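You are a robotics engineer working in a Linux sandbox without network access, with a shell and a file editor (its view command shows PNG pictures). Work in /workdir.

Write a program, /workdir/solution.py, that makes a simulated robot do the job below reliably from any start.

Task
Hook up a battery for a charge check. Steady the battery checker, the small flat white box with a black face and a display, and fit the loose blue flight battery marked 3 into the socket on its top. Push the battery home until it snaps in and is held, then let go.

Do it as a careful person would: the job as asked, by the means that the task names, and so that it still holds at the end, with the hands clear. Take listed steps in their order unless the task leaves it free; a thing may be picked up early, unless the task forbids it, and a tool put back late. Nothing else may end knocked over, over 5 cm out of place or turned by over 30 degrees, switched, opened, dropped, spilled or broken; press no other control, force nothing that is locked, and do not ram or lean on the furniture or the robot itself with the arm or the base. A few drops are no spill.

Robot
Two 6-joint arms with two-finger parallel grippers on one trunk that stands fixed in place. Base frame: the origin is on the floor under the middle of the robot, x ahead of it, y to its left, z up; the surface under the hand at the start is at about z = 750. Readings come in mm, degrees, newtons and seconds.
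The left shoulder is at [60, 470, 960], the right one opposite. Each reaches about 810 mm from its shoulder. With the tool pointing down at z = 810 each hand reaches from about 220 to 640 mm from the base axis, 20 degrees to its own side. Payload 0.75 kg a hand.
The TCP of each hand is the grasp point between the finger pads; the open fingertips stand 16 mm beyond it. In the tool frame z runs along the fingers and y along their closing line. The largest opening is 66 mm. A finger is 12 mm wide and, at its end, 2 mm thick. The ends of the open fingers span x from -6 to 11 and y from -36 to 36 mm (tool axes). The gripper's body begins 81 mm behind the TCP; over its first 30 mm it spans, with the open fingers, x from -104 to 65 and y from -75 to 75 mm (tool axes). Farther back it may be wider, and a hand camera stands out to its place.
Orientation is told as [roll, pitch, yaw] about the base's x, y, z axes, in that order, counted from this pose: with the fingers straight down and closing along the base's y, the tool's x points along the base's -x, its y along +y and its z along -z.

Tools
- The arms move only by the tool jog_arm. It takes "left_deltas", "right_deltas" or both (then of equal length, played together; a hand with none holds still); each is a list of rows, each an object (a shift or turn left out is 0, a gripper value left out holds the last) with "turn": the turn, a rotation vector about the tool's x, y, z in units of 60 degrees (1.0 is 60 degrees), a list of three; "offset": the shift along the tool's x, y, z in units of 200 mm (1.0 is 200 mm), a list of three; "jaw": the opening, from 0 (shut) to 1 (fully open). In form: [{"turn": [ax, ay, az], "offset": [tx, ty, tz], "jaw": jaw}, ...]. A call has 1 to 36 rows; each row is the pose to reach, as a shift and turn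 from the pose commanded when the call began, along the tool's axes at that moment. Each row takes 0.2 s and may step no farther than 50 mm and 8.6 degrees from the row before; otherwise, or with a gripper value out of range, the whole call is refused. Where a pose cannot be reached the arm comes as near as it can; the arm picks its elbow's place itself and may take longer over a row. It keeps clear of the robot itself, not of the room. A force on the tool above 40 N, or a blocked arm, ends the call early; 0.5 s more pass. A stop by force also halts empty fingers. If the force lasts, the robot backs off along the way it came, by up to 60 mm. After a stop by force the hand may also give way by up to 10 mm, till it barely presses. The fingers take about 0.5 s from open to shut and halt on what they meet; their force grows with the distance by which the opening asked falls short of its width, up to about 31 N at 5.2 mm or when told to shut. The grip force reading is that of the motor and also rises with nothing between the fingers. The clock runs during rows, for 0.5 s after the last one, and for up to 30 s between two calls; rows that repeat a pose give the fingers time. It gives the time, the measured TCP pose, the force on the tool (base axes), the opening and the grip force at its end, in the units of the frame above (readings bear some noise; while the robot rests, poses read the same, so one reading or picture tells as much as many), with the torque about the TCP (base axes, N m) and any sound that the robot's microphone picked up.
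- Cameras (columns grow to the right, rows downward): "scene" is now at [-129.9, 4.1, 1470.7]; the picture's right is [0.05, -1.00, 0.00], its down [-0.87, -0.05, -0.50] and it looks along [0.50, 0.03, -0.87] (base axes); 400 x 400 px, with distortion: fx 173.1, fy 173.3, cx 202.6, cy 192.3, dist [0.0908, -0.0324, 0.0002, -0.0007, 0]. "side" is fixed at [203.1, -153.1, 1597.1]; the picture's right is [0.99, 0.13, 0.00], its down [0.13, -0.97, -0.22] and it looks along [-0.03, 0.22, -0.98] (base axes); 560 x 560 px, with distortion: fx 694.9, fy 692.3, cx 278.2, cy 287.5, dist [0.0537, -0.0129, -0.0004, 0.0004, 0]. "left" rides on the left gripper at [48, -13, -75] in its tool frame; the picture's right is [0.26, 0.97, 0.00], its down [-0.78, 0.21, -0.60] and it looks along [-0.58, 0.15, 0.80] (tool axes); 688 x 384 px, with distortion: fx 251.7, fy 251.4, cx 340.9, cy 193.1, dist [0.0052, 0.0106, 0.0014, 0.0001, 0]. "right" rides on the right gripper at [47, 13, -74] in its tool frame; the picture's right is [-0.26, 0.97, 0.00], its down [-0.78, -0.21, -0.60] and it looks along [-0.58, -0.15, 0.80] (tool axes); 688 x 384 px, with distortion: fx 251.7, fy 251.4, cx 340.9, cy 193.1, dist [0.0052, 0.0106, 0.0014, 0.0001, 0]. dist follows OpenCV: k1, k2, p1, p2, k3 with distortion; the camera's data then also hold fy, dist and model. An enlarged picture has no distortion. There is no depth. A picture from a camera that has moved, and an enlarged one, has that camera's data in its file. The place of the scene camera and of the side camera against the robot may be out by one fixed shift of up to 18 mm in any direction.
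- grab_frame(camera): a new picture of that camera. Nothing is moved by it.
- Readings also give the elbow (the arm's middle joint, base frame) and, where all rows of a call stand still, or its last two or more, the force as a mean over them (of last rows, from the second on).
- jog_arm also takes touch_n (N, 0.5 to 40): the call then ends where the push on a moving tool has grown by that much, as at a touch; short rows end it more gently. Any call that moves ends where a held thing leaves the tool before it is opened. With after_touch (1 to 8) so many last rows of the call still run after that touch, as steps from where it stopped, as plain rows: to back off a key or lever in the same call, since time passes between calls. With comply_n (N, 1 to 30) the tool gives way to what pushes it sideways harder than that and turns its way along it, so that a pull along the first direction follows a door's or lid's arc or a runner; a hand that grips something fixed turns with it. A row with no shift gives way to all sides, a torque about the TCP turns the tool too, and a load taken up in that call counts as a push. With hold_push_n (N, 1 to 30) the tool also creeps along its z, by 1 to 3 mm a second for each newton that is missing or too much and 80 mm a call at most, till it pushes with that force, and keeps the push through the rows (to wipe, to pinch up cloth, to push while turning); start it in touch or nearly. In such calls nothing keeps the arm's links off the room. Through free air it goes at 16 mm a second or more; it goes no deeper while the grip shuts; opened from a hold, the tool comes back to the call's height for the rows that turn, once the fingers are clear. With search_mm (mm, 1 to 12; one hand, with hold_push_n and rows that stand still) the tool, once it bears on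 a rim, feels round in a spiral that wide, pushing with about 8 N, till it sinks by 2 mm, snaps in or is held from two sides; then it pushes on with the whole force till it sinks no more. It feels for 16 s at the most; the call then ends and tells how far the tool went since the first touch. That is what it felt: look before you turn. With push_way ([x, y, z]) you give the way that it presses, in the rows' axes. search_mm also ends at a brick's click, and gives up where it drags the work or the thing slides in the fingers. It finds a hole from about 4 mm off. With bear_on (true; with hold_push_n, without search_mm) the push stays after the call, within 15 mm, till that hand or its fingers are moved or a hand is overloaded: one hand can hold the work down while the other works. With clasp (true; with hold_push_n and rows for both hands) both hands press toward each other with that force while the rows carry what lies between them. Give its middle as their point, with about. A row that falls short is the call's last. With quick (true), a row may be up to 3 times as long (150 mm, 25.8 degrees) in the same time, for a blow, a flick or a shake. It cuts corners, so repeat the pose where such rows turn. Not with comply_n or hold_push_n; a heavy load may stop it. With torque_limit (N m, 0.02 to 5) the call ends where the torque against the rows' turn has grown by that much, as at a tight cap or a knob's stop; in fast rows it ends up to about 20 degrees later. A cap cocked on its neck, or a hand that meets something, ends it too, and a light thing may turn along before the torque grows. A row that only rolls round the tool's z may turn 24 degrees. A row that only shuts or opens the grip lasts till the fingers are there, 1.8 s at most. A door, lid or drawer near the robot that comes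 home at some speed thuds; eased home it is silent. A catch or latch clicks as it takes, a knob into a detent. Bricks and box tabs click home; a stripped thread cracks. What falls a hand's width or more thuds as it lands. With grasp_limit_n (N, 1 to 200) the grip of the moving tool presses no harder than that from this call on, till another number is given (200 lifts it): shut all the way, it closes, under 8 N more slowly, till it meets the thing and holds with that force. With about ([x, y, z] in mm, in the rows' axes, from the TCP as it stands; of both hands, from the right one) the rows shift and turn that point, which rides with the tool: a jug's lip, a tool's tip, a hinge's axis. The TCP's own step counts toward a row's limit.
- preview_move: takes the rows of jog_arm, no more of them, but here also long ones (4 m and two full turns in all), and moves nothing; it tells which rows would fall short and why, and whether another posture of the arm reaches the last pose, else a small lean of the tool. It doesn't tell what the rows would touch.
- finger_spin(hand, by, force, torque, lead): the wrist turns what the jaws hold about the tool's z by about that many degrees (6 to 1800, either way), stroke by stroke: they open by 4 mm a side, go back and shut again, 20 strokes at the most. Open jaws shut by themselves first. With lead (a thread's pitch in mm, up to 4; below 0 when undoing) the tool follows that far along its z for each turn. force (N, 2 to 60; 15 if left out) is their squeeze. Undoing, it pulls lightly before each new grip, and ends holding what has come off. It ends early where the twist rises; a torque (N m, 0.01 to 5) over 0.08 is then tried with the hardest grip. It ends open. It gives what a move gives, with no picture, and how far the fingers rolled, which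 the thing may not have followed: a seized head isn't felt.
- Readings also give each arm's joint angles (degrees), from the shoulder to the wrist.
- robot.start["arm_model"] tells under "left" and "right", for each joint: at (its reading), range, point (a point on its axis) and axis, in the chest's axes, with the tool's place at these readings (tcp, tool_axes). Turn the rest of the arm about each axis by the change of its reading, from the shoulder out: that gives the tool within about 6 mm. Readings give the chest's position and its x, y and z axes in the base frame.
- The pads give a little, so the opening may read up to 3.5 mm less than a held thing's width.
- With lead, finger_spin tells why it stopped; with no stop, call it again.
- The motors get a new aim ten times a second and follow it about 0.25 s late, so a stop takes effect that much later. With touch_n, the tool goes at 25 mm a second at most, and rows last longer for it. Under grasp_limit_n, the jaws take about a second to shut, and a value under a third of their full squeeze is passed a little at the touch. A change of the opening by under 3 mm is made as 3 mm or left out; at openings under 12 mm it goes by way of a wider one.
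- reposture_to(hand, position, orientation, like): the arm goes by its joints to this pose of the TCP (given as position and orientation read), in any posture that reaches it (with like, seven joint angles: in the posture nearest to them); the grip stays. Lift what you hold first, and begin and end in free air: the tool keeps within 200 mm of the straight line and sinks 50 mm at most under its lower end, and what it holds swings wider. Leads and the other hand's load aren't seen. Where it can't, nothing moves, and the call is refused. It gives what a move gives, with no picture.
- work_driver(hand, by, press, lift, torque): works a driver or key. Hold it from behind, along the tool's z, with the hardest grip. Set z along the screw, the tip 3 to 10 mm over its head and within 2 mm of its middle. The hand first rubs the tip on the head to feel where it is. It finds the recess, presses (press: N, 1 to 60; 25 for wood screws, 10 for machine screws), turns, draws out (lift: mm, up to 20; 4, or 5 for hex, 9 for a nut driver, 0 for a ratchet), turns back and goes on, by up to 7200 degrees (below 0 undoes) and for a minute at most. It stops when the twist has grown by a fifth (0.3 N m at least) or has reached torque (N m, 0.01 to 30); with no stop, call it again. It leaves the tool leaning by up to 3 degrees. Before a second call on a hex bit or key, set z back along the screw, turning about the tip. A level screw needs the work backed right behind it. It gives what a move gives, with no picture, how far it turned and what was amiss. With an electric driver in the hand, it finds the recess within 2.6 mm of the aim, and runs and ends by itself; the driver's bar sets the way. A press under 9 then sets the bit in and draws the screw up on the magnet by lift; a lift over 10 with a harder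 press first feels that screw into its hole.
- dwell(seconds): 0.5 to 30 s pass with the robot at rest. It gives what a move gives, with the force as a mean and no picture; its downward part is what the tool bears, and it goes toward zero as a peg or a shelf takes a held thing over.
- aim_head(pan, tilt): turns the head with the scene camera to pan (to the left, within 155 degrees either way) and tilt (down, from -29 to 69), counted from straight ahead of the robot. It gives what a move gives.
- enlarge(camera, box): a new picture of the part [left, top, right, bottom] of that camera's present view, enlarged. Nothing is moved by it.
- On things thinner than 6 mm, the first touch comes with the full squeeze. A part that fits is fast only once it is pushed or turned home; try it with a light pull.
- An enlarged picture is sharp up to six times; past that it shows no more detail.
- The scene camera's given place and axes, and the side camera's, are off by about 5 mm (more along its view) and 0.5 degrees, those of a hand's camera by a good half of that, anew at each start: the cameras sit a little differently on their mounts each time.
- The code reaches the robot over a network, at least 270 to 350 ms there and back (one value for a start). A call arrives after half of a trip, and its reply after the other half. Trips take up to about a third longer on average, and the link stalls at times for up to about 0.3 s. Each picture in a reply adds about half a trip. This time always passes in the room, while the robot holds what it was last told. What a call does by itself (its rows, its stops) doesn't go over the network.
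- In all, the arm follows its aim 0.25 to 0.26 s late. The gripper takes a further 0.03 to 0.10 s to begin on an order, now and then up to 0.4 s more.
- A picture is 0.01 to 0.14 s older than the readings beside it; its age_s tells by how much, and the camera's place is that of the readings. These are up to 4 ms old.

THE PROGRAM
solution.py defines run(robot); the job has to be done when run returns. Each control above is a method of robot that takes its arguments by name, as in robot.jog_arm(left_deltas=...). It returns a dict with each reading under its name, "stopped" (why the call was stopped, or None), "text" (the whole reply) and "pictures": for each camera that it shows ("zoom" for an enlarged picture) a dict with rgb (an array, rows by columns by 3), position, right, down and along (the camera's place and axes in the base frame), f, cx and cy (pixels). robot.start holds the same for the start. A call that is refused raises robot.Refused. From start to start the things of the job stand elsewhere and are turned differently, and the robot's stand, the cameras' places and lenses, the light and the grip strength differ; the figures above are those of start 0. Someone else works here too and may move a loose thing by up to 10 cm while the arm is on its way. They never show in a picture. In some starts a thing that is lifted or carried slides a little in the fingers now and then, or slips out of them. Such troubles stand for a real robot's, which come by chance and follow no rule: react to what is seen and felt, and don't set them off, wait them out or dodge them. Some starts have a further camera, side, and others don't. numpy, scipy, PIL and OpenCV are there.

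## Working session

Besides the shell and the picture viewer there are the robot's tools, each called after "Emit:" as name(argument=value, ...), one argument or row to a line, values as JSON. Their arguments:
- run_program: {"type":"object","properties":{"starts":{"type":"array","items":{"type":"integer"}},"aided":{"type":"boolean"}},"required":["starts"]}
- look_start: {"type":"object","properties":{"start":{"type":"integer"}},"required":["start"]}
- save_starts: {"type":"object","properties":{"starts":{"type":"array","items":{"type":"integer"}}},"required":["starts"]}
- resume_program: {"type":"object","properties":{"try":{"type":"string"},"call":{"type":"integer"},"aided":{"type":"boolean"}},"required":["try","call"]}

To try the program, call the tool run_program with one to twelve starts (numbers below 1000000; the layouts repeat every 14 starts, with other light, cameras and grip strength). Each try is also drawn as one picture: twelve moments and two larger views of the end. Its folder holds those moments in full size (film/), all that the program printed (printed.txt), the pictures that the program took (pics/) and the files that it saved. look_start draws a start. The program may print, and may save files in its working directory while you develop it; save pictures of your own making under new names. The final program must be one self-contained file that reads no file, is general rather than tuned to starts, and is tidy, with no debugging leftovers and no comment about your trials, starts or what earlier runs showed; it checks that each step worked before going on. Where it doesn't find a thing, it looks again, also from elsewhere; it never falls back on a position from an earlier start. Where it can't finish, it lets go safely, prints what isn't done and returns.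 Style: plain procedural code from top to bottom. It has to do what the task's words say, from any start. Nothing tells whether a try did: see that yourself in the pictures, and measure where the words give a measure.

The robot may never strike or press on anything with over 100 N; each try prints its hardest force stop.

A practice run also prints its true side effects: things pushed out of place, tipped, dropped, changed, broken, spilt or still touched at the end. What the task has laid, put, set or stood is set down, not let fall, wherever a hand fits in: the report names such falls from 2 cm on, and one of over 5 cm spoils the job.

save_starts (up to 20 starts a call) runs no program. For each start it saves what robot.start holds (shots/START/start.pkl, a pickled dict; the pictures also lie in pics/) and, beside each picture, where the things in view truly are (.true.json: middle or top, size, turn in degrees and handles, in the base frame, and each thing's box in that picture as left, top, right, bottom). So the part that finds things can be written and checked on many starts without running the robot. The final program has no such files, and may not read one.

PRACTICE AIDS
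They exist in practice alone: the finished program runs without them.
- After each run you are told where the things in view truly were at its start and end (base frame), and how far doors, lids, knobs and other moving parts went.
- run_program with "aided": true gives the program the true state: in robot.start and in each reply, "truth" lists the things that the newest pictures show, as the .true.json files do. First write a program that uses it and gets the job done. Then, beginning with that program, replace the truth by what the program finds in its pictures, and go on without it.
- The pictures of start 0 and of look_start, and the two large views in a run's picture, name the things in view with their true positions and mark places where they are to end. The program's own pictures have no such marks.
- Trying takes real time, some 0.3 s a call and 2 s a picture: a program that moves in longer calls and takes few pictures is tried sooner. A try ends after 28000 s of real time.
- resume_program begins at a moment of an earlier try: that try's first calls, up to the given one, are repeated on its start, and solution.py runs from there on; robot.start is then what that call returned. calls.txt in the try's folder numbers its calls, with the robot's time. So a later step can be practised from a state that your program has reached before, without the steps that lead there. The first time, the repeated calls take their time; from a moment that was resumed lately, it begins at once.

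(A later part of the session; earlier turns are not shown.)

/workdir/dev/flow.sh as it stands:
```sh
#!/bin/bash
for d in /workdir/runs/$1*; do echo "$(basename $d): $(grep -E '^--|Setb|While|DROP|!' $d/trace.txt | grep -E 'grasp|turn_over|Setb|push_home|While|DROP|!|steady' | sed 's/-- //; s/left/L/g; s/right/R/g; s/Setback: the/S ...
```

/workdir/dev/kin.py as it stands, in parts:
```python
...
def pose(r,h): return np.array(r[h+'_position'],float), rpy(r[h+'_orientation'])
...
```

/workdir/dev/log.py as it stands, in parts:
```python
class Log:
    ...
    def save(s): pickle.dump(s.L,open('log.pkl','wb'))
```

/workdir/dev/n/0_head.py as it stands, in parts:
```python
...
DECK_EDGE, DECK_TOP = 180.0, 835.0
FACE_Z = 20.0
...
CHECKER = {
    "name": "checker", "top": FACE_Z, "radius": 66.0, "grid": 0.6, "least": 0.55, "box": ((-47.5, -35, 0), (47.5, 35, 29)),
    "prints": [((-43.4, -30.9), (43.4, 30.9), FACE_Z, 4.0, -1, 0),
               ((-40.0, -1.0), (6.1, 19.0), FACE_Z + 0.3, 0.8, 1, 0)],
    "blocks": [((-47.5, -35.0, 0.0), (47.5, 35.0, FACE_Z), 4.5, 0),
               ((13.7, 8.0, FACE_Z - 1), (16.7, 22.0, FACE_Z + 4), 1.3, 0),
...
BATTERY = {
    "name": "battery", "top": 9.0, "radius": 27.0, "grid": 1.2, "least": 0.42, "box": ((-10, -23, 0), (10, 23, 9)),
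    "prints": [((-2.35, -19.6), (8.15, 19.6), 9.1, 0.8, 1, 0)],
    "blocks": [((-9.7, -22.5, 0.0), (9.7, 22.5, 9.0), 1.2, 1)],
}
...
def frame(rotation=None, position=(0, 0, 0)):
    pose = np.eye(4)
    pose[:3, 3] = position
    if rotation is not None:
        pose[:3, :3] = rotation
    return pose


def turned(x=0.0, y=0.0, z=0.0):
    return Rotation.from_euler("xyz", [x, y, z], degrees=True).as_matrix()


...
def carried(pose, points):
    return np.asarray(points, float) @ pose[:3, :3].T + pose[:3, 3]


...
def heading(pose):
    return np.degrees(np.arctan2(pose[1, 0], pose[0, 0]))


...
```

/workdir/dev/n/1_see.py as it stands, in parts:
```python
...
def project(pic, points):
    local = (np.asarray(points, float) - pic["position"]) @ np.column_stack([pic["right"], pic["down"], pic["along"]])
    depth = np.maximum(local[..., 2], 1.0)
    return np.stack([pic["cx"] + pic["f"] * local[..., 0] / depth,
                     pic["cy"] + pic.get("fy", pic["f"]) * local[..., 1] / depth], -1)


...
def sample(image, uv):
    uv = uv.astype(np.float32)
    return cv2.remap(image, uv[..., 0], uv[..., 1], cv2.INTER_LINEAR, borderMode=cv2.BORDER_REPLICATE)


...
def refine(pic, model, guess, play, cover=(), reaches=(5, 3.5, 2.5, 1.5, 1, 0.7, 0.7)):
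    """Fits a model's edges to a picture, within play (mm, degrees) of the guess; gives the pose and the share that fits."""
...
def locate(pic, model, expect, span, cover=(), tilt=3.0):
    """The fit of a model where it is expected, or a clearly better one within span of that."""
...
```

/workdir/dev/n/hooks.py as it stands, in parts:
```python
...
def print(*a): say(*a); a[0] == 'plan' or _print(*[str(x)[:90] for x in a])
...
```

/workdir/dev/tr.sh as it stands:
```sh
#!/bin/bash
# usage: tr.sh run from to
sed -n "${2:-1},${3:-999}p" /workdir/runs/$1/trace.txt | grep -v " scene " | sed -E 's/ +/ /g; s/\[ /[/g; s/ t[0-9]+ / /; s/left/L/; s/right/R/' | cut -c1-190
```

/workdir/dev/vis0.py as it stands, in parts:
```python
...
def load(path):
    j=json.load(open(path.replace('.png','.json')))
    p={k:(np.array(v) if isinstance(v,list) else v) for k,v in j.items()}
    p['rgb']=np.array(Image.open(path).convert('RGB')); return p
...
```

Emit:
save_starts(
  starts=[15,19,20,23,28,31,32,34,36],
)

```text
shots/15: start.pkl, pics/000_scene.true.json, pics/000_right.true.json, pics/000_left.true.json, pics/000_side.true.json
shots/19: start.pkl, pics/000_scene.true.json, pics/000_right.true.json, pics/000_left.true.json, pics/000_side.true.json
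shots/20: start.pkl, pics/000_scene.true.json, pics/000_right.true.json, pics/000_left.true.json, pics/000_side.true.json
shots/23: start.pkl, pics/000_scene.true.json, pics/000_right.true.json, pics/000_left.true.json, pics/000_side.true.json
shots/28: start.pkl, pics/000_scene.true.json, pics/000_right.true.json, pics/000_left.true.json, pics/000_side.true.json
shots/31: start.pkl, pics/000_scene.true.json, pics/000_right.true.json, pics/000_left.true.json, pics/000_side.true.json
shots/32: start.pkl, pics/000_scene.true.json, pics/000_right.true.json, pics/000_left.true.json, pics/000_side.true.json
shots/34: start.pkl, pics/000_scene.true.json, pics/000_right.true.json, pics/000_left.true.json, pics/000_side.true.json
shots/36: start.pkl, pics/000_scene.true.json, pics/000_right.true.json, pics/000_left.true.json, pics/000_side.true.json
```

```bash
cd /workdir; cat > dev/h1.py <<'E'
import json,glob,pickle,sys,os,numpy as np,cv2
exec(''.join(open(f).read() for f in sorted(glob.glob('dev/n/[0-4]*.py'))))
np.set_printoptions(precision=1,suppress=True,linewidth=200)
def truth(s):
    d=json.load(open(f'shots/{s}/pics/000_scene.true.json'))['things']
    return {t['name']:t for t in d}
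seen=set()
for d in sorted(glob.glob('runs/0[12]*')):
    s=int(d.split('start')[1])
    if s in seen or not os.path.exists(d+'/notes.pkl') or not os.path.exists(f'shots/{s}'): continue
    N=pickle.load(open(d+'/notes.pkl','rb'))
    if len(N)<2 or 'scene' not in N[1][2] or ' c2 ' not in N[1][2]: continue
    seen.add(s); t=truth(s)['battery checker']
    pic=dict(N[1][0],rgb=cv2.imdecode(N[1][0]['rgb'],1)); pose,score=N[1][1]['C'][:2]
    deck = [(np.eye(4), (-400, -700, 0), (DECK_EDGE, 700, DECK_TOP))]
    p2,s2=refine(pic,CHECKER,pose,(20,20,20,1,1,8),deck,(3,2,1.5,1.5,1.5))
    tz=t['foot_top_z'][0]
    print(s,t['centre'],tz,'err',pose[:3,3]-[*t['centre'][:2],tz],round(score,2),'free',p2[:3,3]-[*t['centre'][:2],tz],round(s2,2), 'cam',np.array(pic['position']))
E
python3 dev/h1.py
```

```text
9 [367.0, -2.0, 764.0] 750.0 err [18.2 11.5  1. ] 0.64 free [ 7.3 11.1 16.4] 0.85 cam [-138.8   11.9 1464. ]
0 [250.0, -112.0, 764.0] 750.0 err [4.4 6.3 3.6] 0.94 free [2.2 7.1 7.8] 0.93 cam [-129.9    4.1 1470.7]
1 [314.0, 24.0, 764.0] 750.0 err [11.9  7.9  2.3] 0.93 free [8.8 7.7 6.9] 0.92 cam [-129.1  -16.4 1472.9]
2 [292.0, -45.0, 764.0] 750.0 err [10.5 -2.2  2.1] 0.67 free [ 3.6 -0.8 12.8] 0.78 cam [-139.3   15.9 1464.3]
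3 [284.0, -10.0, 764.0] 750.0 err [-3.6 -7.8  3.4] 0.92 free [-6.  -7.7  7.2] 0.88 cam [-139.4   -6.1 1463. ]
4 [276.0, -23.0, 764.0] 750.0 err [ 7.6 -0.1 -0.3] 0.99 free [ 8.5 -0.1 -1.7] 0.99 cam [-126.2   -9.8 1474.7]
10 [349.0, 19.0, 764.0] 750.0 err [-0.6 -2.4  2.1] 0.71 free [-4.8 -2.9  9.1] 0.88 cam [-113.6   -1.2 1489. ]
7 [380.0, -37.0, 764.0] 750.0 err [8.9 3.8 1.3] 0.9 free [8.3 3.9 2.4] 0.87 cam [-137.4  -17.9 1466.2]
8 [264.0, -70.0, 764.0] 750.0 err [ 7.7 -8.5  3.7] 0.92 free [ 5.6 -8.1  7.6] 0.92 cam [-121.7   -8.6 1479.3]
11 [370.0, -35.0, 764.0] 750.0 err [12.   2.4  2.5] 0.91 free [9.6 2.7 5.5] 0.89 cam [-137.2   -4.2 1464.5]
12 [299.0, -69.0, 764.0] 750.0 err [3.8 6.  0.7] 0.95 free [3.3 6.2 1.5] 0.94 cam [-138.3  -14.6 1464.8]
13 [272.0, -91.0, 764.0] 750.0 err [-0.9  3.4  3.6] 0.93 free [-2.3  3.7  6.3] 0.96 cam [-137.3  -17.6 1466.1]
15 [314.0, 24.0, 764.0] 750.0 err [-2.9 -0.4  2.5] 0.92 free [-4.3 -0.4  4.6] 0.91 cam [-138.    24.9 1467.4]
19 [277.0, -29.0, 764.0] 750.0 err [ 4.7 -6.5 -0.2] 0.85 free [ 6.  -6.5 -2.1] 0.85 cam [-133.2  -15.7 1469.1]
20 [285.0, -45.0, 764.0] 750.0 err [ 2.6 10.1 -0.2] 0.92 free [ 3.1 10.2 -1.1] 0.92 cam [-130.4  -22.8 1473.2]
23 [367.0, -2.0, 764.0] 750.0 err [18.2 12.8  1.4] 0.72 free [ 8.7 12.2 13.5] 0.9 cam [-140.8    8.4 1462.3]
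28 [250.0, -112.0, 764.0] 750.0 err [3.6 5.5 2. ] 0.63 free [-2.5  7.7 12.9] 0.96 cam [-134.1  -10.9 1467.5]
31 [284.0, -10.0, 764.0] 750.0 err [ 8.9 -9.9  1.5] 0.67 free [ 2.6 -9.  12.9] 0.93 cam [-121.9  -12.7 1479.7]
32 [276.0, -23.0, 764.0] 750.0 err [14.3 -5.5  1.2] 0.55 free [ 7.3 -4.5 13.9] 0.99 cam [-115.9  -15.8 1487.8]
34 [285.0, -45.0, 764.0] 750.0 err [ 7.7 10.9  0.4] 0.91 free [ 7.2 11.   1.3] 0.92 cam [-143.3   -1.5 1460.1]
36 [264.0, -70.0, 764.0] 750.0 err [31.6  1.3  0.9] 0.51 free [22.1  1.5 16.2] 0.92 cam [-131.5  -18.2 1471.2]
```

```bash
cd /workdir; cat > dev/h2.py <<'E'
import json,glob,pickle,sys,os,numpy as np,cv2
exec(''.join(open(f).read() for f in sorted(glob.glob('dev/n/[0-4]*.py'))))
np.set_printoptions(precision=1,suppress=True,linewidth=200)
N=pickle.load(open('runs/028_start36/notes.pkl','rb'))
k=0
for i,n in enumerate(N):
    if 'scene' in n[2] or 'C' not in n[1] or len(n[1]['C'])!=5: continue
    pose,score,expect,span,cover=n[1]['C']
    pic=dict(n[0],rgb=cv2.imdecode(n[0]['rgb'],1))
    out=[]
    for ch in (0,2):
        layers=lambda pic: [pic['rgb'][...,ch].astype(np.float32),pic['rgb'][...,0].astype(np.float32)*0]
        p,s=locate(pic,CHECKER,expect@frame(turned(z=180)),span,cover); out.append(f"{s:.2f} {p[:3,3]} {heading(p):.1f}")
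    print(n[2],out); k+=1
    if k>11: break
E
python3 dev/h2.py; for s in 31 32 34; do dev/flow.sh 028_start$s; done
```

```text
29 c69 t157 right C0.55 ['0.70 [260.7 -53.3 750.1] 49.7', '0.79 [260.6 -53.3 750. ] 49.7']
30 c72 t164 right C0.52 ['0.88 [262.1 -56.4 750.6] 49.5', '0.88 [262.1 -56.5 750.6] 49.5']
31 c73 t164 right C0.40 ['0.78 [262.1 -56.5 750.6] 49.5', '0.85 [262.1 -56.5 750.7] 49.5']
50 c104 t234 right C0.59 ['0.54 [260.3 -53.3 741.4] 50.3', '0.56 [261.  -53.  742.2] 50.2']
51 c107 t240 right C0.45 ['0.80 [265.9 -55.9 748.1] 49.1', '0.79 [265.9 -55.9 748.1] 49.1']
52 c108 t240 right C0.45 ['0.77 [266.  -56.3 748.3] 49.1', '0.76 [266.  -56.2 748.3] 49.1']
72 c139 t309 right C0.49 ['0.81 [266.5 -56.8 749.9] 48.6', '0.85 [266.5 -56.7 749.9] 48.6']
73 c140 t309 right C0.48 ['0.82 [266.5 -56.8 750.1] 48.7', '0.83 [266.5 -56.8 750.1] 48.7']
92 c168 t373 right C0.55 ['0.72 [267.4 -53.1 748.1] 49.6', '0.71 [267.4 -53.2 748.1] 49.6']
93 c170 t377 right C0.58 ['0.69 [266.1 -56.4 746.1] 49.8', '0.62 [263.2 -56.2 744.3] 49.8']
94 c173 t383 right C0.49 ['0.70 [265.8 -58.  746.6] 50.0', '0.70 [265.7 -58.  746.5] 50.1']
95 c174 t383 right C0.45 ['0.69 [265.8 -57.7 746.6] 50.2', '0.66 [265.8 -57.7 746.6] 50.2']
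028_start31: grasp c5 L (90, 0)|steady c32 R|DROP at 0 11 13|Setback: dropped for the test|grasp c68 L (90, 12)|steady c99 R|SB battery does not line up with the socket|steady c140 R|push_home c172| ! 180 ["L hand out of reach, approached as far as the arm can: row 3 |SB L arm was held up (out of reach)|steady c195 R|SB R camera does not find the checker where it was|steady c212 R|push_home c243|steady c280 R|grasp c298 L (90, 0)|push_home c325| ! 337 ['heard: snap']|
028_start32: grasp c7 L (-90, 0)|steady c35 R|DROP at 2 17 6|Setback: dropped for the test|grasp c89 L (-90, 0)|steady c116 R|SB battery has slid in the fingers|SB L arm cannot reach its place|While drawing back: the L arm cannot reach its place|While drawing back: the L arm cannot reach its place|SB L arm cannot reach its place|While drawing back: the L arm cannot reach its place|While drawing back: the L arm cannot reach its place|grasp c224 L (-90, 0)|steady c248 R|push_home c283| ! 293 ['heard: snap']|
028_start34: grasp c5 L (-90, -24)|steady c30 R|DROP at 8 -10 -10|Setback: dropped for the test|grasp c86 R (90, 0)|steady c111 L|push_home c138|grasp c207 R (-90, 24)|steady c235 L|SB R arm cannot reach its place|grasp c322 R (90, 0)|steady c348 L|push_home c374| ! 378 ['heard: snap']|
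```

```bash
cd /workdir; cat > dev/h3.py <<'E'
import json,glob,pickle,sys,os,numpy as np,cv2
from multiprocessing import Pool
exec(''.join(open(f).read() for f in sorted(glob.glob('dev/n/[0-4]*.py'))))
np.set_printoptions(precision=1,suppress=True,linewidth=200)
cv2.setNumThreads(1)
old=layers
def new(pic):
    rgb = pic["rgb"].astype(np.float32)
    return [rgb.min(2), 1.5 * np.maximum(0.85 * rgb[..., 2] - rgb[..., 0], 0)]
def lit(pic, checker):
    ys, xs = np.mgrid[0:18:0.25, -39:5:0.25]
    patch = sample(layers(pic)[0], project(pic, carried(checker, np.stack([xs, ys, np.full_like(xs, FACE_Z)], -1))))
    ground = cv2.morphologyEx(patch, cv2.MORPH_CLOSE, np.ones((21, 21)))
    return np.mean(ground - patch > 0.25 * ground + 12)
def job(d):
    global layers
    N=pickle.load(open(d+'/notes.pkl','rb')); R=[]
    for n in N[:90]:
        if 'scene' in n[2]: continue
        pic=dict(n[0],rgb=cv2.imdecode(n[0]['rgb'],1))
        for k,v in n[1].items():
            if len(v)!=5 or v[1]<0.5: continue
            r=[]
            for layers in (old,new):
                p,s=refine(pic,CHECKER if k=='C' else BATTERY,v[0],(8,8,8,1,1,8),v[4]); r+=[s, lit(pic,p) if k=='C' else 0]
            R.append((k=='C',*r))
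    return d,np.array(R)
if __name__=='__main__':
    L=[]
    for d,R in Pool(os.cpu_count()).map(job,sorted(glob.glob('runs/02[048]_*'))):
        C,B=R[R[:,0]==1],R[R[:,0]==0]; L.append(C)
        print(d[5:],'C mean %.2f %.2f min %.2f %.2f | B mean %.2f %.2f min %.2f %.2f'%(*C[:,[1,3]].mean(0),*C[:,[1,3]].min(0),*B[:,[1,3]].mean(0),*B[:,[1,3]].min(0)))
    L=np.concatenate(L)
    for c in (2,4): print(np.histogram(L[:,c],np.arange(0,.3,.02))[0])
E
nproc; python3 dev/h3.py
```

```text
2
020_start0 C mean 0.92 0.92 min 0.79 0.79 | B mean 0.92 0.92 min 0.72 0.72
020_start10 C mean 0.82 0.82 min 0.64 0.71 | B mean 0.89 0.88 min 0.66 0.63
020_start7 C mean 0.85 0.84 min 0.71 0.70 | B mean 0.87 0.87 min 0.73 0.70
020_start8 C mean 0.91 0.91 min 0.78 0.76 | B mean 0.97 0.98 min 0.91 0.92
024_start11 C mean 0.92 0.91 min 0.88 0.88 | B mean 0.98 0.98 min 0.87 0.87
024_start12 C mean 0.84 0.88 min 0.81 0.82 | B mean 0.87 0.84 min 0.60 0.55
024_start13 C mean 0.93 0.92 min 0.78 0.78 | B mean 0.88 0.88 min 0.72 0.73
024_start15 C mean 0.90 0.89 min 0.86 0.86 | B mean 0.96 0.95 min 0.90 0.86
024_start19 C mean 0.91 0.92 min 0.75 0.79 | B mean 0.89 0.89 min 0.78 0.73
024_start20 C mean 0.87 0.87 min 0.78 0.78 | B mean 0.87 0.87 min 0.67 0.68
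024_start23 C mean 0.95 0.95 min 0.68 0.68 | B mean 0.84 0.85 min 0.72 0.72
024_start28 C mean 0.92 0.93 min 0.85 0.84 | B mean 0.90 0.90 min 0.73 0.72
028_start31 C mean 0.88 0.88 min 0.77 0.77 | B mean 0.90 0.90 min 0.66 0.71
028_start32 C mean 0.86 0.86 min 0.69 0.73 | B mean 0.89 0.88 min 0.75 0.75
028_start34 C mean 0.89 0.89 min 0.78 0.79 | B mean 0.89 0.88 min 0.68 0.69
028_start36 C mean 0.55 0.56 min 0.51 0.51 | B mean 0.82 0.83 min 0.72 0.72
[228  18   2   0   0   1   1   0   0   2  12   9   0   0]
[225  21   2   0   0   1   0   1   0   2   8  13   0   0]
```

```bash
cd /workdir; dev/tr.sh 028_start31 | awk '/grasp c68/{f=1} f' | head -90 | cut -c1-175
```

```text
-- grasp c68 L (90, 12)
19 c71 L B0.81 [278. 23.4 774.3] [0.1 0.3 95.1] tip [4.4 -10.8 62.3]
20 c73 L B0.70 [279.3 23.7 779. ] [0.9 -0.4 95. ] tip [-0.6 -2.2 27.7]
21 c76 L B0.73 [279. 23.4 778.9] [1.3 -0.4 94.9] tip [0.6 -3.7 33.6]
22 c79 L B0.75 [279.9 23.3 779.1] [1.8 -0.3 95. ] tip [0.5 -1.7 16.7]
touch L [8. 6.7 4.8 1.4 -1. -3.6 -4. -4. -4. ] Fz [4 5 5 4 5 4 6 10 13]
23 c89 L B0.73 [281.4 22. 779.3] [2.5 -0.1 94.8] tip [-1.7 -3.2 -2.9]
depth L 11.3
24 c93 L B0.72 [279.4 20.8 774.8] [3.1 -0.2 95.5] tip [0.6 -3.4 3.8]
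-- raise_to_carry c95
25 c99 L B0.66 [320.4 279.3 815.9] [3.8 2.9 123.5] tip [3. -6.1 2.8]
-- steady c99 R
26 c101 R C0.84 [287.9 -6.6 764.7] [4. -1.7 75.8] tip [-33.1 -25.9 89.2]
27 c103 R C0.94 [291.4 -7.6 763.9] [4.3 -1.9 75.4] tip [-31.6 -14.2 54.3]
28 c105 R C0.97 [292.3 -7.5 763.7] [4.5 -1.8 75.2] tip [-34.3 -18.1 39.3]
touch R [6.9 4.6 1.9 0.2 -0.1 -0.1 -0.1] Fz [6 6 5 7 9 10 11]
29 c113 R C0.89 [293. -7.5 763.7] [4.7 -1.9 75.1] tip [-30.1 -21.9 23.4]
depth R -0.5
-- bring_over c113
30 c115 L C0.91 B0.78 C [283.5 -4.5 745.1] 82.0 rel [-2.4 13.9 36.2] [-1.8 0.7 -5.1] tip [0.5 7.7 39.2] F [16.6 8. 0.6]
-- lay c115
31 c118 L C0.85 B0.77 C [284.1 -6.8 746.1] 82.0 rel [3.3 -6.3 14.7] [0. -0.1 0.2] tip [6.7 -12.1 17.8] F [-2.7 -0.3 4.3]
32 c121 L C0.84 B0.74 C [284.5 -7. 745.5] 81.8 rel [0. -4.3 8.6] [-0.5 -0. 0.5] tip [3.4 -10.1 11.8] F [16.7 7.9 6.2]
33 c123 L C0.78 B0.79 C [284.7 -8.8 745.8] 81.3 rel [-0.3 -4.2 8. ] [-0.6 0.5 0.5] tip [3.5 -10.2 10.5] F [1.2 -0.8 13.2]
34 c124 L C0.79 B0.79 C [284.7 -8.9 745.8] 81.3 rel [-0.3 -4.2 7.9] [-0.6 0.5 0.5] tip [3.5 -10.1 10.5] F [1.2 -0.8 13.2]
35 c125 L C0.79 B0.78 C [284.7 -9. 745.9] 81.3 rel [-0.4 -4.2 7.9] [-0.6 0.5 0.5] tip [3.7 -10.1 10.5] F [1.2 -0.8 13.2]
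36 c126 L C0.80 B0.80 C [284.7 -9. 745.9] 81.2 rel [-0.4 -4.1 7.6] [-0.6 0.5 0.4] tip [3.6 -10.1 10.5] F [1.2 -0.8 13.2]
37 c127 L C0.79 B0.79 C [284.6 -9.1 745.8] 81.2 rel [-0.4 -4.1 7.7] [-0.6 0.5 0.3] tip [3.7 -10.1 10.5] F [1.2 -0.8 13.2]
Setback: the battery does not line up with the socket
-- draw_back c127
-- raise_to_carry c128
-- carry_on c136
40 c139 L B0.81 [318.3 277.1 803.8] [1.2 1.4 107.5] tip [3.4 -6. 3.3]
plan L (90, 12) 33 34 True [-40.3 -33.4 31.5] [138.1 -21.1 113.1]
41 c140 L B0.82 [318.2 277.1 803.9] [1.6 1.1 107.4] tip [3.4 -6. 3.3]
-- steady c140 R
42 c142 R C0.89 [286.2 -12.3 763.8] [3.7 -1.3 75.3] tip [-30.5 -22. 90.5]
43 c144 R C0.83 [290.6 -13.1 764.3] [3.3 -1.1 75. ] tip [-32.8 -15.5 52. ]
44 c147 R C0.86 [291.6 -13.5 764.3] [3.3 -1.1 75. ] tip [-34.3 -19.1 35.3]
touch R [10.9 10. 5.7 4. 2.1 0.5 -1.5 -1.7 -1.9 -2. ] Fz [5 5 5 7 6 6 7 8 11 12]
45 c158 R C0.89 [292.8 -13.4 764.1] [3.4 -1.3 74.9] tip [-28.4 -22.2 20.5]
depth R 1.4
-- bring_over c158
46 c160 L C0.90 B0.82 C [285.6 -7. 744.5] 81.4 rel [2.6 13. 25.3] [-2.1 -0.5 -4.3] tip [5.9 6.9 29.3] F [15.9 7.2 1.6]
-- lay c160
47 c163 L C0.80 B0.82 C [285.2 -8.9 745.7] 81.5 rel [3.4 -6.3 11.6] [0.5 -0.7 0. ] tip [7.3 -12. 14.7] F [0.3 0.1 -7.9]
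48 c166 L C0.78 B0.80 C [285.9 -8.5 745.5] 81.6 rel [-2. -3.1 7.1] [-0.2 0.4 -0.1] tip [1.6 -9.1 10.4] F [6.1 5. 6.6]
49 c169 L C0.80 B0.81 C [285.9 -8.3 745.5] 81.6 rel [0.8 -2.7 7.1] [0.2 -0.5 0.2] tip [4.4 -8.7 10.4] F [13.3 9. 3.3]
50 c172 L C0.80 B0.92 C [287.2 -9. 745.3] 80.9 rel [-0.1 -2.3 4.5] [-0.3 0.3 0.9] tip [3.8 -7.9 8.1] F [-2. -0.5 14.1]
-- push_home c172
51 c173 L C0.83 B0.92 C [287.2 -9.1 745.3] 80.9 rel [-0.1 -2.4 4.4] [-0.3 0.3 0.7] tip [3.9 -7.9 8.1] F [-2. -0.5 14.1]
52 c175 L C0.83 B0.92 C [287.5 -9.4 745.3] 80.8 rel [-0.3 -2.5 4.3] [-0.5 0.5 0.6] tip [3.7 -8.1 7.8] F [-5.1 -2.6 17.8]
53 c177 L C0.82 B0.92 C [287.7 -9.7 745.4] 80.8 rel [-0.3 -2.5 4.3] [-0.6 0.6 0.5] tip [3.4 -8.2 7.6] F [7.2 4.9 18.4]
54 c179 L C0.79 B0.93 C [287.6 -10.3 745.5] 80.7 rel [-0.5 -2.5 4. ] [-0.6 0.9 1.1] tip [3.4 -8.7 7.2] F [10.7 8.1 23.6]
 ! 180 ["L hand out of reach, approached as far as the arm can: row 3 (row 3: the arm would meet the robot's body; short by 3.0 mm and 1.0 degrees)"]
Setback: the L arm was held up (out of reach)
-- draw_back c180
-- raise_to_carry c181
-- carry_on c191
57 c194 L B0.99 [310.7 282.9 809. ] [1.3 1.2 106.8] tip [3.4 -6.6 5.1]
plan L (90, 12) 25 34 True [-45.7 -28.6 31.5] [138.1 -21.1 83.1]
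58 c195 L B0.97 [310.6 282.9 808.8] [2.3 0.9 106.8] tip [3.4 -6.5 5.4]
-- steady c195 R
59 c197 R C0.95 [288. -10.6 760.5] [3.3 -1.7 76.2] tip [-29.5 -23. 93.5]
60 c200 R C0.06 [288. -10.5 760.7] [3. -1.3 72.6] tip [-32.7 -20.9 51.4]
61 c201 R C0.39 [269. 14.3 772.2] [1.6 -0.6 73.5] tip [-52.2 -47.1 39.9]
Setback: the R camera does not find the checker where it was
-- draw_back c201
-- raise_to_carry c202
-- carry_on c208
64 c211 L B0.98 [307.9 285.9 787.1] [3.4 -0.7 106.6] tip [4. -6.1 5.2]
plan L (90, 12) 22 22 True [-49.2 18.8 30. ] [138.5 -38.3 55. ]
65 c212 L B0.97 [307.9 285.9 787.1] [3.5 -0.7 106.6] tip [4. -6.1 5.2]
-- steady c212 R
66 c214 R C0.93 [335.7 15.2 759.4] [2.5 -1.3 73.3] tip [-27.5 22.7 96.3]
67 c217 R C0.95 [340.7 12.5 759.3] [2.1 -2. 72.9] tip [-32.2 29. 53.1]
68 c220 R C0.99 [342.6 11.6 759.4] [1.9 -2.2 72.8] tip [-34.9 22.4 37. ]
touch R [10.9 8.9 6.6 5.2 1.3 0.6 0.6 0.3 0.1] Fz [8 8 7 8 8 9 9 12 13]
69 c230 R C0.99 [343.6 10.6 759.1] [1.7 -2.3 72.7] tip [-28.5 23.1 24.4]
depth R 0.7
-- bring_over c230
70 c232 L C0.97 B1.00 C [331.3 20.7 744.3] 80.3 rel [26.1 9. 19.6] [-1. -0.3 -4.5] tip [29.4 2.8 25.2] F [12.5 7.9 2.2]
-- lay c232
71 c235 L C0.78 B1.00 C [328.2 19.7 745.3] 80.1 rel [-1.9 -7.9 19.1] [-0.2 0.5 0.4] tip [1.8 -14.1 24.3] F [2.2 0.2 -9.1]
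72 c237 L C0.84 B1.00 C [328.7 19.9 745.4] 80.1 rel [-0.1 -5.8 16.3] [0.1 0.1 -0.2] tip [3.5 -12. 21.6] F [-4.3 -2. 5.1]
73 c240 L C0.89 B1.00 C [329.4 21.1 744.9] 80.6 rel [-0.5 -2.1 6.6] [0.2 -0.1 -0.3] tip [3.2 -8.2 11.3] F [1.1 1. -9. ]
74 c243 L C0.91 B1.00 C [330.2 20.6 744.7] 79.9 rel [-0.4 -1.8 3.3] [-0.2 0.2 0.5] tip [3.5 -8.1 8.2] F [4.5 4.1 6.2]
-- push_home c243
75 c244 L C0.91 B1.00 C [330.2 20.6 744.7] 79.9 rel [-0.4 -1.7 3.3] [-0.2 0.3 0.5] tip [3.5 -8.1 8.2] F [4.5 4.1 6.2]
76 c246 L C0.90 B1.00 C [330.3 20.4 744.7] 79.8 rel [-0.3 -1.7 3.2] [-0.2 0.2 0.5] tip [3.6 -8. 8.1] F [7.9 6.2 11.8]
```

```bash
cd /workdir; dev/tr.sh 028_start31 | awk '/push_home c243/{f=1} f' | grep -v " R C" | head -44 | cut -c1-175; python3 -c "
from PIL import Image
W=Image.new('RGB',(1376,768))
for k,i in enumerate((23,35,53,76)): W.paste(Image.open(f'runs/028_start31/note{i:03d}.jpg'),(k%2*688,k//2*384))
W.save('/tmp/m.jpg',quality=90)"
```

```text
-- push_home c243
75 c244 L C0.91 B1.00 C [330.2 20.6 744.7] 79.9 rel [-0.4 -1.7 3.3] [-0.2 0.3 0.5] tip [3.5 -8.1 8.2] F [4.5 4.1 6.2]
76 c246 L C0.90 B1.00 C [330.3 20.4 744.7] 79.8 rel [-0.3 -1.7 3.2] [-0.2 0.2 0.5] tip [3.6 -8. 8.1] F [7.9 6.2 11.8]
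77 c248 L C0.92 B1.00 C [330.9 20. 744.7] 79.4 rel [-0.4 -1.7 3.1] [-0.5 0.3 0.9] tip [3.2 -7.8 8.2] F [5.7 6. 16.9]
78 c250 L C0.90 B1.00 C [331.8 18.9 744.5] 78.7 rel [-0.4 -1.7 3. ] [-0.9 0.7 1.6] tip [3.4 -7.6 8. ] F [-2.8 0. 20.7]
79 c252 L C0.91 B1.00 C [332. 18.5 744.6] 78.6 rel [-0.4 -1.7 2.9] [-0.9 0.9 1.7] tip [3.5 -7.5 7.8] F [8.3 7.3 20.5]
80 c254 L C0.91 B1.00 C [332. 18.6 744.7] 78.6 rel [-0.4 -1.7 2.9] [-0.6 0.9 1.7] tip [3.2 -7.7 7.8] F [4.3 4.8 22.3]
81 c256 L C0.90 B0.99 C [331.7 18.5 744.6] 78.5 rel [-0.4 -1.7 3. ] [-0.4 0.7 1.7] tip [3.2 -7.9 7.9] F [11. 6.6 21. ]
82 c258 L C0.90 B0.99 C [331.8 18.4 744.8] 78.6 rel [-0.4 -1.7 2.8] [-0.5 0.8 2. ] tip [3.2 -7.7 7.5] F [-3.5 -3.7 26.4]
letgo [0.1 -0.1 0.2] [3.1 1.4 0.6] [1.6 -0.1 9.1] [2. 1.5 12.2] [2.3 1.6 37.4]
83 c264 L C0.81 B0.97 C [330.7 10.4 745.4] 76.2 rel [0.3 -2.5 0.7] [0.2 3.3 2.7] tip [13.8 -7.1 44. ] F [-3.8 -3.2 -7.1]
-- draw_back c266
-- carry_on c275
plan L (90, 0) 20 32 True [-48.4 -16.7 29.8] [-130. -23.9 -71.3]
-- steady c280 R
touch R [8.9 5.5 4.2 0. -0.1 -0.4 -0.8 -1. ] Fz [5 6 6 6 8 12 15 16]
depth R 2.5
-- grasp c298 L (90, 0)
93 c301 L B0.79 [336.4 37.8 771. ] [1.6 0.5 78.2] tip [8.9 -9.7 47.8]
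94 c303 L B0.90 [336.6 37.8 769.8] [1.9 0.7 78.1] tip [-0.7 -0.1 31.7]
95 c305 L B0.96 [337.6 37.9 769.3] [2.2 0.8 78.1] tip [-0.5 -0.5 16.4]
touch L [8.2 5.2 3.6 2.6 2.4 2.4] Fz [4 5 5 8 13 16]
96 c312 L B1.00 [338.4 37.2 768.8] [2.7 1.2 77.9] tip [-0.4 -3.2 3. ]
depth L 7.4
97 c316 L B1.00 [341. 37.3 772.1] [3. 2.4 77.9] tip [2. -4.1 1. ]
98 c319 L C0.76 B0.72 C [327.5 10.6 752.1] 77.6 rel [3. -2.8 1.8] [-0.7 1.3 2.1] tip [5.8 -11.5 0.5] F [1.1 1. 6.3]
-- lay c319
99 c322 L C0.89 B0.98 C [324.9 12.3 752.2] 80.5 rel [-0.7 -0.9 0.9] [-0.8 0.5 -1.1] tip [2.5 -10.2 0.9] F [15.8 11. 1.2]
100 c325 L C0.86 B1.00 C [324.1 11.7 752.5] 81.9 rel [-0.2 -3.3 2.5] [0.2 0. -1.5] tip [2.4 -12.1 2. ] F [-15.7 -13.1 -1.4]
-- push_home c325
101 c326 L C0.86 B1.00 C [324.1 11.7 752.5] 81.9 rel [-0.2 -3.2 2.4] [0.2 0. -1.6] tip [2.3 -12. 2. ] F [-15.7 -13.1 -1.4]
102 c328 L C0.81 B1.00 C [324.3 11.6 752.2] 81.5 rel [-0.5 -3.3 2.3] [-0. 0.2 -1.3] tip [2.5 -12.8 2. ] F [-12. -10.2 1.9]
103 c330 L C0.81 B1.00 C [324.8 11.4 752.4] 81.4 rel [-0.5 -3.3 2. ] [-0.4 0.5 -1.3] tip [2.6 -12.5 1.4] F [-8.1 -6.8 4.4]
104 c332 L C0.82 B1.00 C [324.9 11.3 752.3] 81.3 rel [-0.3 -3. 2.6] [-0.3 0.3 -1.2] tip [2.9 -12.2 2.4] F [16.9 15.5 1. ]
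105 c334 L C0.80 B1.00 C [324.9 11.3 752.3] 81.3 rel [-0.5 -3.2 2.3] [-0.2 0.2 -1.2] tip [2.7 -12.4 1.9] F [16.3 14.6 5. ]
106 c336 L C0.80 B1.00 C [325.1 11.1 752.4] 81.2 rel [-0.7 -3.2 1.9] [-0.2 0.1 -1.2] tip [2.4 -12.4 1.7] F [12.6 9.4 10.6]
 ! 337 ['heard: snap']
107 c338 L C0.80 B1.00 C [325.4 10.9 752.5] 81.0 rel [-0.2 -2.8 1.2] [-0.3 0.1 -1.2] tip [2.8 -11.8 0.7] F [9.7 8.2 11.8]
letgo [0.2 -0.1 -0.1] [4.2 2.6 0.3] [1.1 1.9 4.2] [1.3 3. 12.4] [3.2 3. 33.4]
108 c344 L C0.91 B0.80 C [325.5 7.2 752.3] 79.5 rel [-0.1 -2.7 1.9] [-0. 2.9 -0.9] tip [10.4 -11.1 34.4] F [0.4 0.9 -7.7]
-- draw_back c346
-- carry_on c357
-- draw_back c360
The battery is home and held, and the display shows its charge.
```

View /tmp/m.jpg

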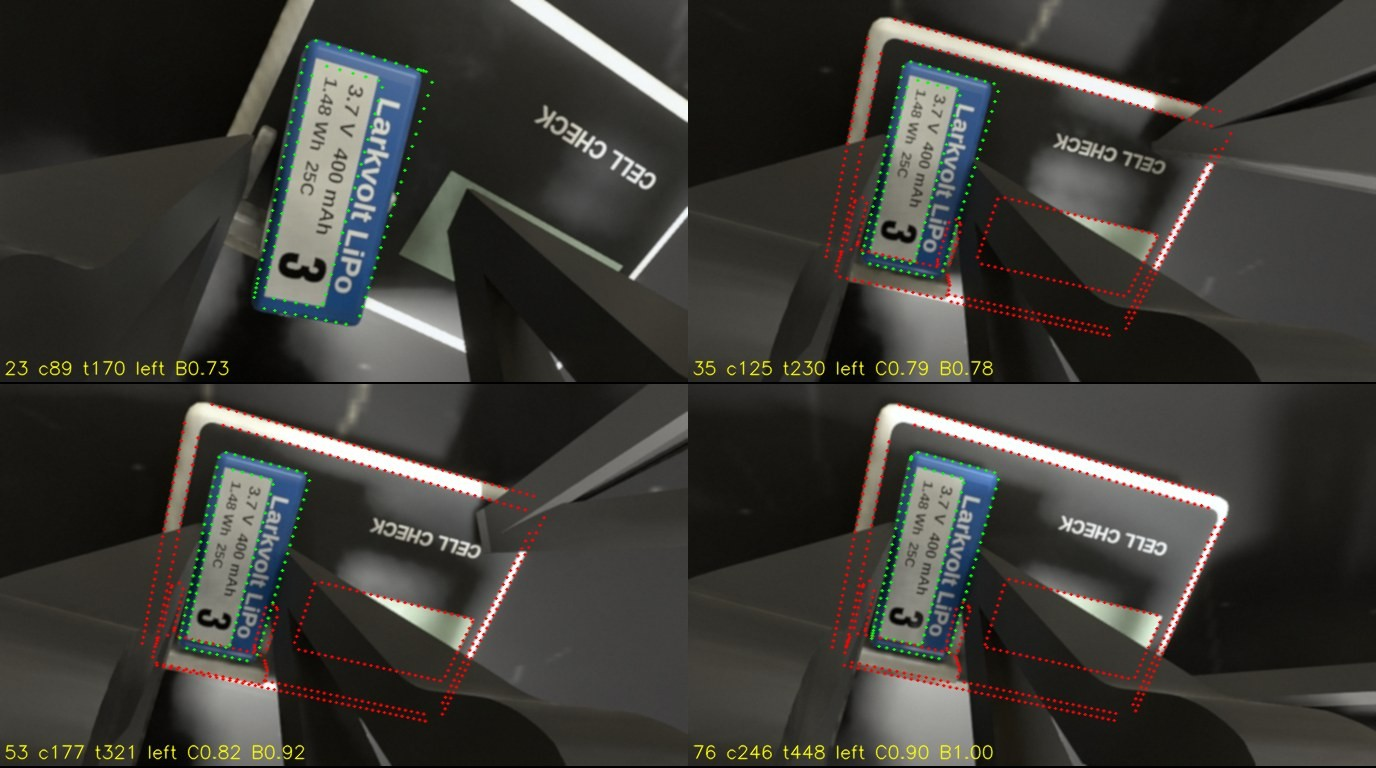

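```bash
cd /workdir; dev/tr.sh 028_start32 | awk '/grasp c89/{f=1} f' | grep -v " R C" | head -42 | cut -c1-165; echo; dev/tr.sh 028_start34 | awk '/grasp c86/{f=1} f' | grep -v " L C" | head -64 | cut -c1-165
```

```text
-- grasp c89 L (-90, 0)
36 c91 L B0.82 [245. -4.7 772.2] [1.6 -1.3 125.5] tip [5.7 -8.6 55. ]
37 c94 L B0.83 [244.9 -5.4 771.8] [4.1 -1. 125.6] tip [0.6 -1.1 31.1]
38 c97 L B0.82 [243.5 -4.7 771.2] [4.9 -1.2 125.7] tip [-1.4 -3.2 17.7]
touch L [6.8 4.9 2.3 0. -0.5 -0.6 -0.8] Fz [6 6 5 7 9 12 13]
39 c105 L B0.87 [243.8 -6. 770.2] [9. -0.9 125.9] tip [-1. -3.1 0.6]
depth L 2.0
40 c109 L B0.94 [244.5 -5.2 770. ] [10.4 -1. 126.1] tip [-0.1 -2.6 1.3]
-- raise_to_carry c111
41 c116 L B0.92 [306.9 269.3 804.3] [-1.9 -1.1 156.8] tip [-1. -6.9 4.7]
-- steady c116 R
touch R [8.7 6.8 3.9 2.6 2.5 2.7 2.4] Fz [5 6 5 8 9 13 14]
depth R -4.8
-- bring_over c132
46 c134 L C0.69 B0.92 C [273.5 -21.8 743.2] 122.6 rel [1.6 -37.6 31.9] [0.1 -1.3 0.4] tip [1.3 -44.8 36.8] F [17. -0.6 2.6]
Setback: the battery has slid in the fingers
-- draw_back c134
-- raise_to_carry c135
-- carry_on c141
65 c165 L B0.94 [308.5 270.1 797.3] [-4.2 0.5 147.6] tip [-0.7 -7. 4.5]
-- set_down c165
Setback: the L arm cannot reach its place
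-- draw_back c167
-- raise_to_carry c168
While drawing back: the L arm cannot reach its place
-- raise_to_carry c169
While drawing back: the L arm cannot reach its place
-- carry_on c170
83 c194 L B0.98 [309.8 299.6 795.9] [-0.3 -0.3 19.8] tip [-0.1 -6.1 6.4]
-- set_down c194
Setback: the L arm cannot reach its place
-- draw_back c195
-- raise_to_carry c196
While drawing back: the L arm cannot reach its place
-- raise_to_carry c197
While drawing back: the L arm cannot reach its place
-- carry_on c198
86 c201 L B0.98 [377.9 36.9 774.5] [1.4 -0.3 -0.2] tip [-0.4 -6.1 7.5]
-- set_down c201
touch L [8.6 7. 6.5 2. 1.2 -1.6 -6.1 -6.6 -6.9 -8.8 -9.8 -10.9 -11. ] Fz [3 4 5 4 4 4 3 6 7 8 8 9 12]
letgo [1.5 0.1 0.3] [3. 1. -0.6] [2.2 3.3 4.6] [2.3 -0.1 11.4] [2.4 0.1 36.9]
plan L (-90, 0) 29 23 True [-48.6 25.5 29.8] [130. -23.9 41.3]

-- grasp c86 R (90, 0)
38 c88 R B0.93 [316.3 -62.5 771.3] [1.5 -2.8 -29.7] tip [-9.2 -23.5 61. ]
39 c90 R B0.93 [314.7 -62.6 771.8] [2.7 -1.9 -29.2] tip [1.7 -0.9 31.1]
40 c92 R B0.93 [313.9 -62.1 771. ] [3.3 -1.6 -29.1] tip [0.9 -2.8 17.7]
touch R [7.8 4.9 2.5 0.1 -1.6 -1.7 -1.8] Fz [5 6 5 6 7 10 13]
41 c100 R B0.92 [313.4 -60.9 770.9] [3.1 -1.2 -29. ] tip [2. -2.9 -1.7]
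depth R 1.3
42 c104 R B0.92 [314.1 -60.8 769.2] [3.4 -1.3 -29. ] tip [0.1 -0.9 1.1]
-- raise_to_carry c106
43 c111 R B0.95 [313.4 -281.7 807. ] [6. -3.5 -52.1] tip [-2. 0.1 0.1]
-- steady c111 L
touch L [8.2 5.4 2.6 -0.3 -0.5 -0.7 -0.7 -0.8] Fz [7 8 8 9 10 10 12 14]
depth L -5.6
-- bring_over c127
48 c129 R C0.82 B0.88 C [289.9 -44.9 743.8] -19.2 rel [26.8 5.7 31.9] [0.2 1.2 -1.8] tip [24.7 6.2 32.5] F [-4.4 -17.7 2.2]
-- lay c129
49 c132 R C0.92 B0.69 C [288.7 -43.7 745.6] -19.1 rel [0.5 -7.4 12.3] [-0.3 0. -0.2] tip [-1.9 -7.9 12.1] F [1.4 2.9 -7.7]
50 c135 R C0.89 B0.87 C [288.7 -43.7 745.5] -19.0 rel [-0.1 -3.7 7.9] [0.2 -0.1 0.1] tip [-2.2 -3.1 8.7] F [1.2 1.2 4.9]
51 c138 R C0.91 B0.89 C [288.9 -43.6 745.3] -19.1 rel [-0. -1.7 2.5] [0. -0. -0.2] tip [-2.5 -1.3 3.1] F [-3.3 -18.9 6.2]
-- push_home c138
52 c139 R C0.92 B0.90 C [288.9 -43.6 745.3] -19.0 rel [-0. -1.6 2.2] [0. -0.1 -0.2] tip [-2.5 -1.4 3.1] F [-3.4 -18.9 6.2]
53 c141 R C0.93 B0.93 C [289.3 -43.3 745.4] -18.6 rel [-0.1 -1.6 2.3] [0. -0.1 -0.7] tip [-2.3 -1.3 2.9] F [-2.4 -15.7 10.9]
54 c143 R C0.92 B0.90 C [290.1 -42.7 745.6] -17.8 rel [-0.2 -1.4 2.3] [0.3 -0.2 -1.5] tip [-2.6 -1. 2.7] F [-2.6 -12.1 15. ]
55 c145 R C0.93 B0.91 C [290.7 -41.8 745.3] -17.1 rel [-0.2 -1.3 2.1] [1. -0.4 -2.2] tip [-2.6 -1. 2.9] F [2.3 4.7 20.4]
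56 c147 R C0.92 B0.87 C [290.8 -41.6 745.4] -17.0 rel [-0.2 -1.3 2.3] [1. -0.3 -2.3] tip [-2.7 -0.8 2.8] F [1.4 2.2 19.3]
57 c149 R C0.92 B0.90 C [290.6 -41.6 745.4] -17.0 rel [-0.2 -1.3 2.2] [1. -0.4 -2.2] tip [-2.5 -0.9 2.9] F [1. -3.4 20. ]
58 c151 R C0.92 B0.92 C [290.2 -41.9 745.6] -17.3 rel [-0.2 -1.4 2.2] [0.8 -0.3 -1.9] tip [-2.5 -1. 2.7] F [1.3 -3.5 19.1]
59 c153 R C0.91 B0.87 C [289.9 -42.4 745.4] -17.6 rel [-0.2 -1.4 2.2] [0.6 -0.3 -1.6] tip [-2.5 -0.8 2.8] F [2.3 2.8 21.4]
60 c155 R C0.92 B0.90 C [289.2 -42.6 745.5] -18.0 rel [-0.1 -1.5 2.3] [0.4 -0.3 -1.2] tip [-2.2 -0.9 2.7] F [0.6 -8. 25. ]
letgo [0.4 0. 0.4] [-3.3 3.9 0.9] [-0.2 2.2 8.4] [-2.7 4.2 14.5] [-2.9 3.9 35. ]
61 c161 R C0.81 B0.93 C [297.3 -43.5 745.9] -15.7 rel [-0.4 -1.9 -0.5] [0.4 -1.3 -3.1] tip [-12.9 0.2 37.7] F [0.1 -0.5 -7.9]
-- draw_back c163
-- carry_on c172
86 c199 L B0.55 [324.5 -51.2 747.3] [1.1 -0.1 -20.3] tip [-35.4 128.7 158.3]
87 c200 L B0.48 [326.7 -45.8 757.3] [-0.1 0.4 -20.4] tip [-37.1 119.5 150.6]
88 c201 L B0.00 [323.4 -50.9 747. ] [1. -0.3 -19.7] tip [-32.5 129. 158.8]
89 c202 L B0.00 [322.2 -41.2 750.5] [-0. 0.3 -23.7] tip [-37.7 115.1 157.3]
90 c205 L B0.63 [322. -46. 758.3] [0.2 1.3 -21.2] tip [-31.2 84.4 148.8]
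91 c206 L B0.72 [322.4 -45.8 758.8] [0.1 -0.2 -21.3] tip [-27.5 83.7 149.3]
plan R (-90, 24) 35 21 True [-32.3 35.6 33.2] [-165. -35.3 -114.8]
-- grasp c207 R (-90, 24)
92 c210 R B1.00 [318. -48.9 770. ] [-0.4 -1. -18.3] tip [-2.7 -0.4 61.4]
93 c212 R B1.00 [316.2 -48.9 769.1] [-0.4 0.1 -18.1] tip [1.1 -0.7 34. ]
94 c214 R B1.00 [315.3 -49. 768.7] [-0.2 0.8 -18.1] tip [0.1 -2.9 20.6]
touch R [8.8 5.3 4.1 0.5 0.2 0.3 0.1] Fz [6 6 6 5 8 12 15]
95 c222 R B0.93 [315.1 -45.9 767.6] [-0.3 3.2 -18.2] tip [2.5 -3.1 3.9]
depth R -0.3
96 c226 R B0.82 [312.6 -45.1 767.4] [-0.2 4.4 -19.2] tip [1.5 -2.9 6.3]
97 c229 R B0.86 [311.5 -44.9 766.9] [-0.5 5.2 -19.4] tip [1.8 -3.7 3.4]
-- raise_to_carry c231
98 c235 R B0.99 [323.5 -263.1 802.5] [1.9 6.1 -40.5] tip [-0.1 -5.5 2.6]
-- steady c235 L
touch L [7.6 4.2 2.5 1.3 -1.3 -3.3 -3.3 -3.3 -3.5] Fz [6 6 5 6 6 7 9 10 14]
depth L -2.1
-- bring_over c253
103 c255 R C0.94 B1.00 C [288.3 -28.7 748.7] -27.7 rel [22.4 -46.1 28. ] [-0.2 1.9 9.6] tip [23. -51.1 30.9] F [-1.8 -13.2 2.4]
-- lay c255
Setback: the R arm cannot reach its place
-- draw_back c255
-- raise_to_carry c256
-- carry_on c264
106 c267 R B1.00 [343.3 -266.8 785.8] [-0.2 0.9 -39.2] tip [-0.6 -5.5 2.5]
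plan R (90, 0) 28 23 False [-41.1 35.3 29.8] [-130. -23.9 -116.3]
-- set_down c267
```

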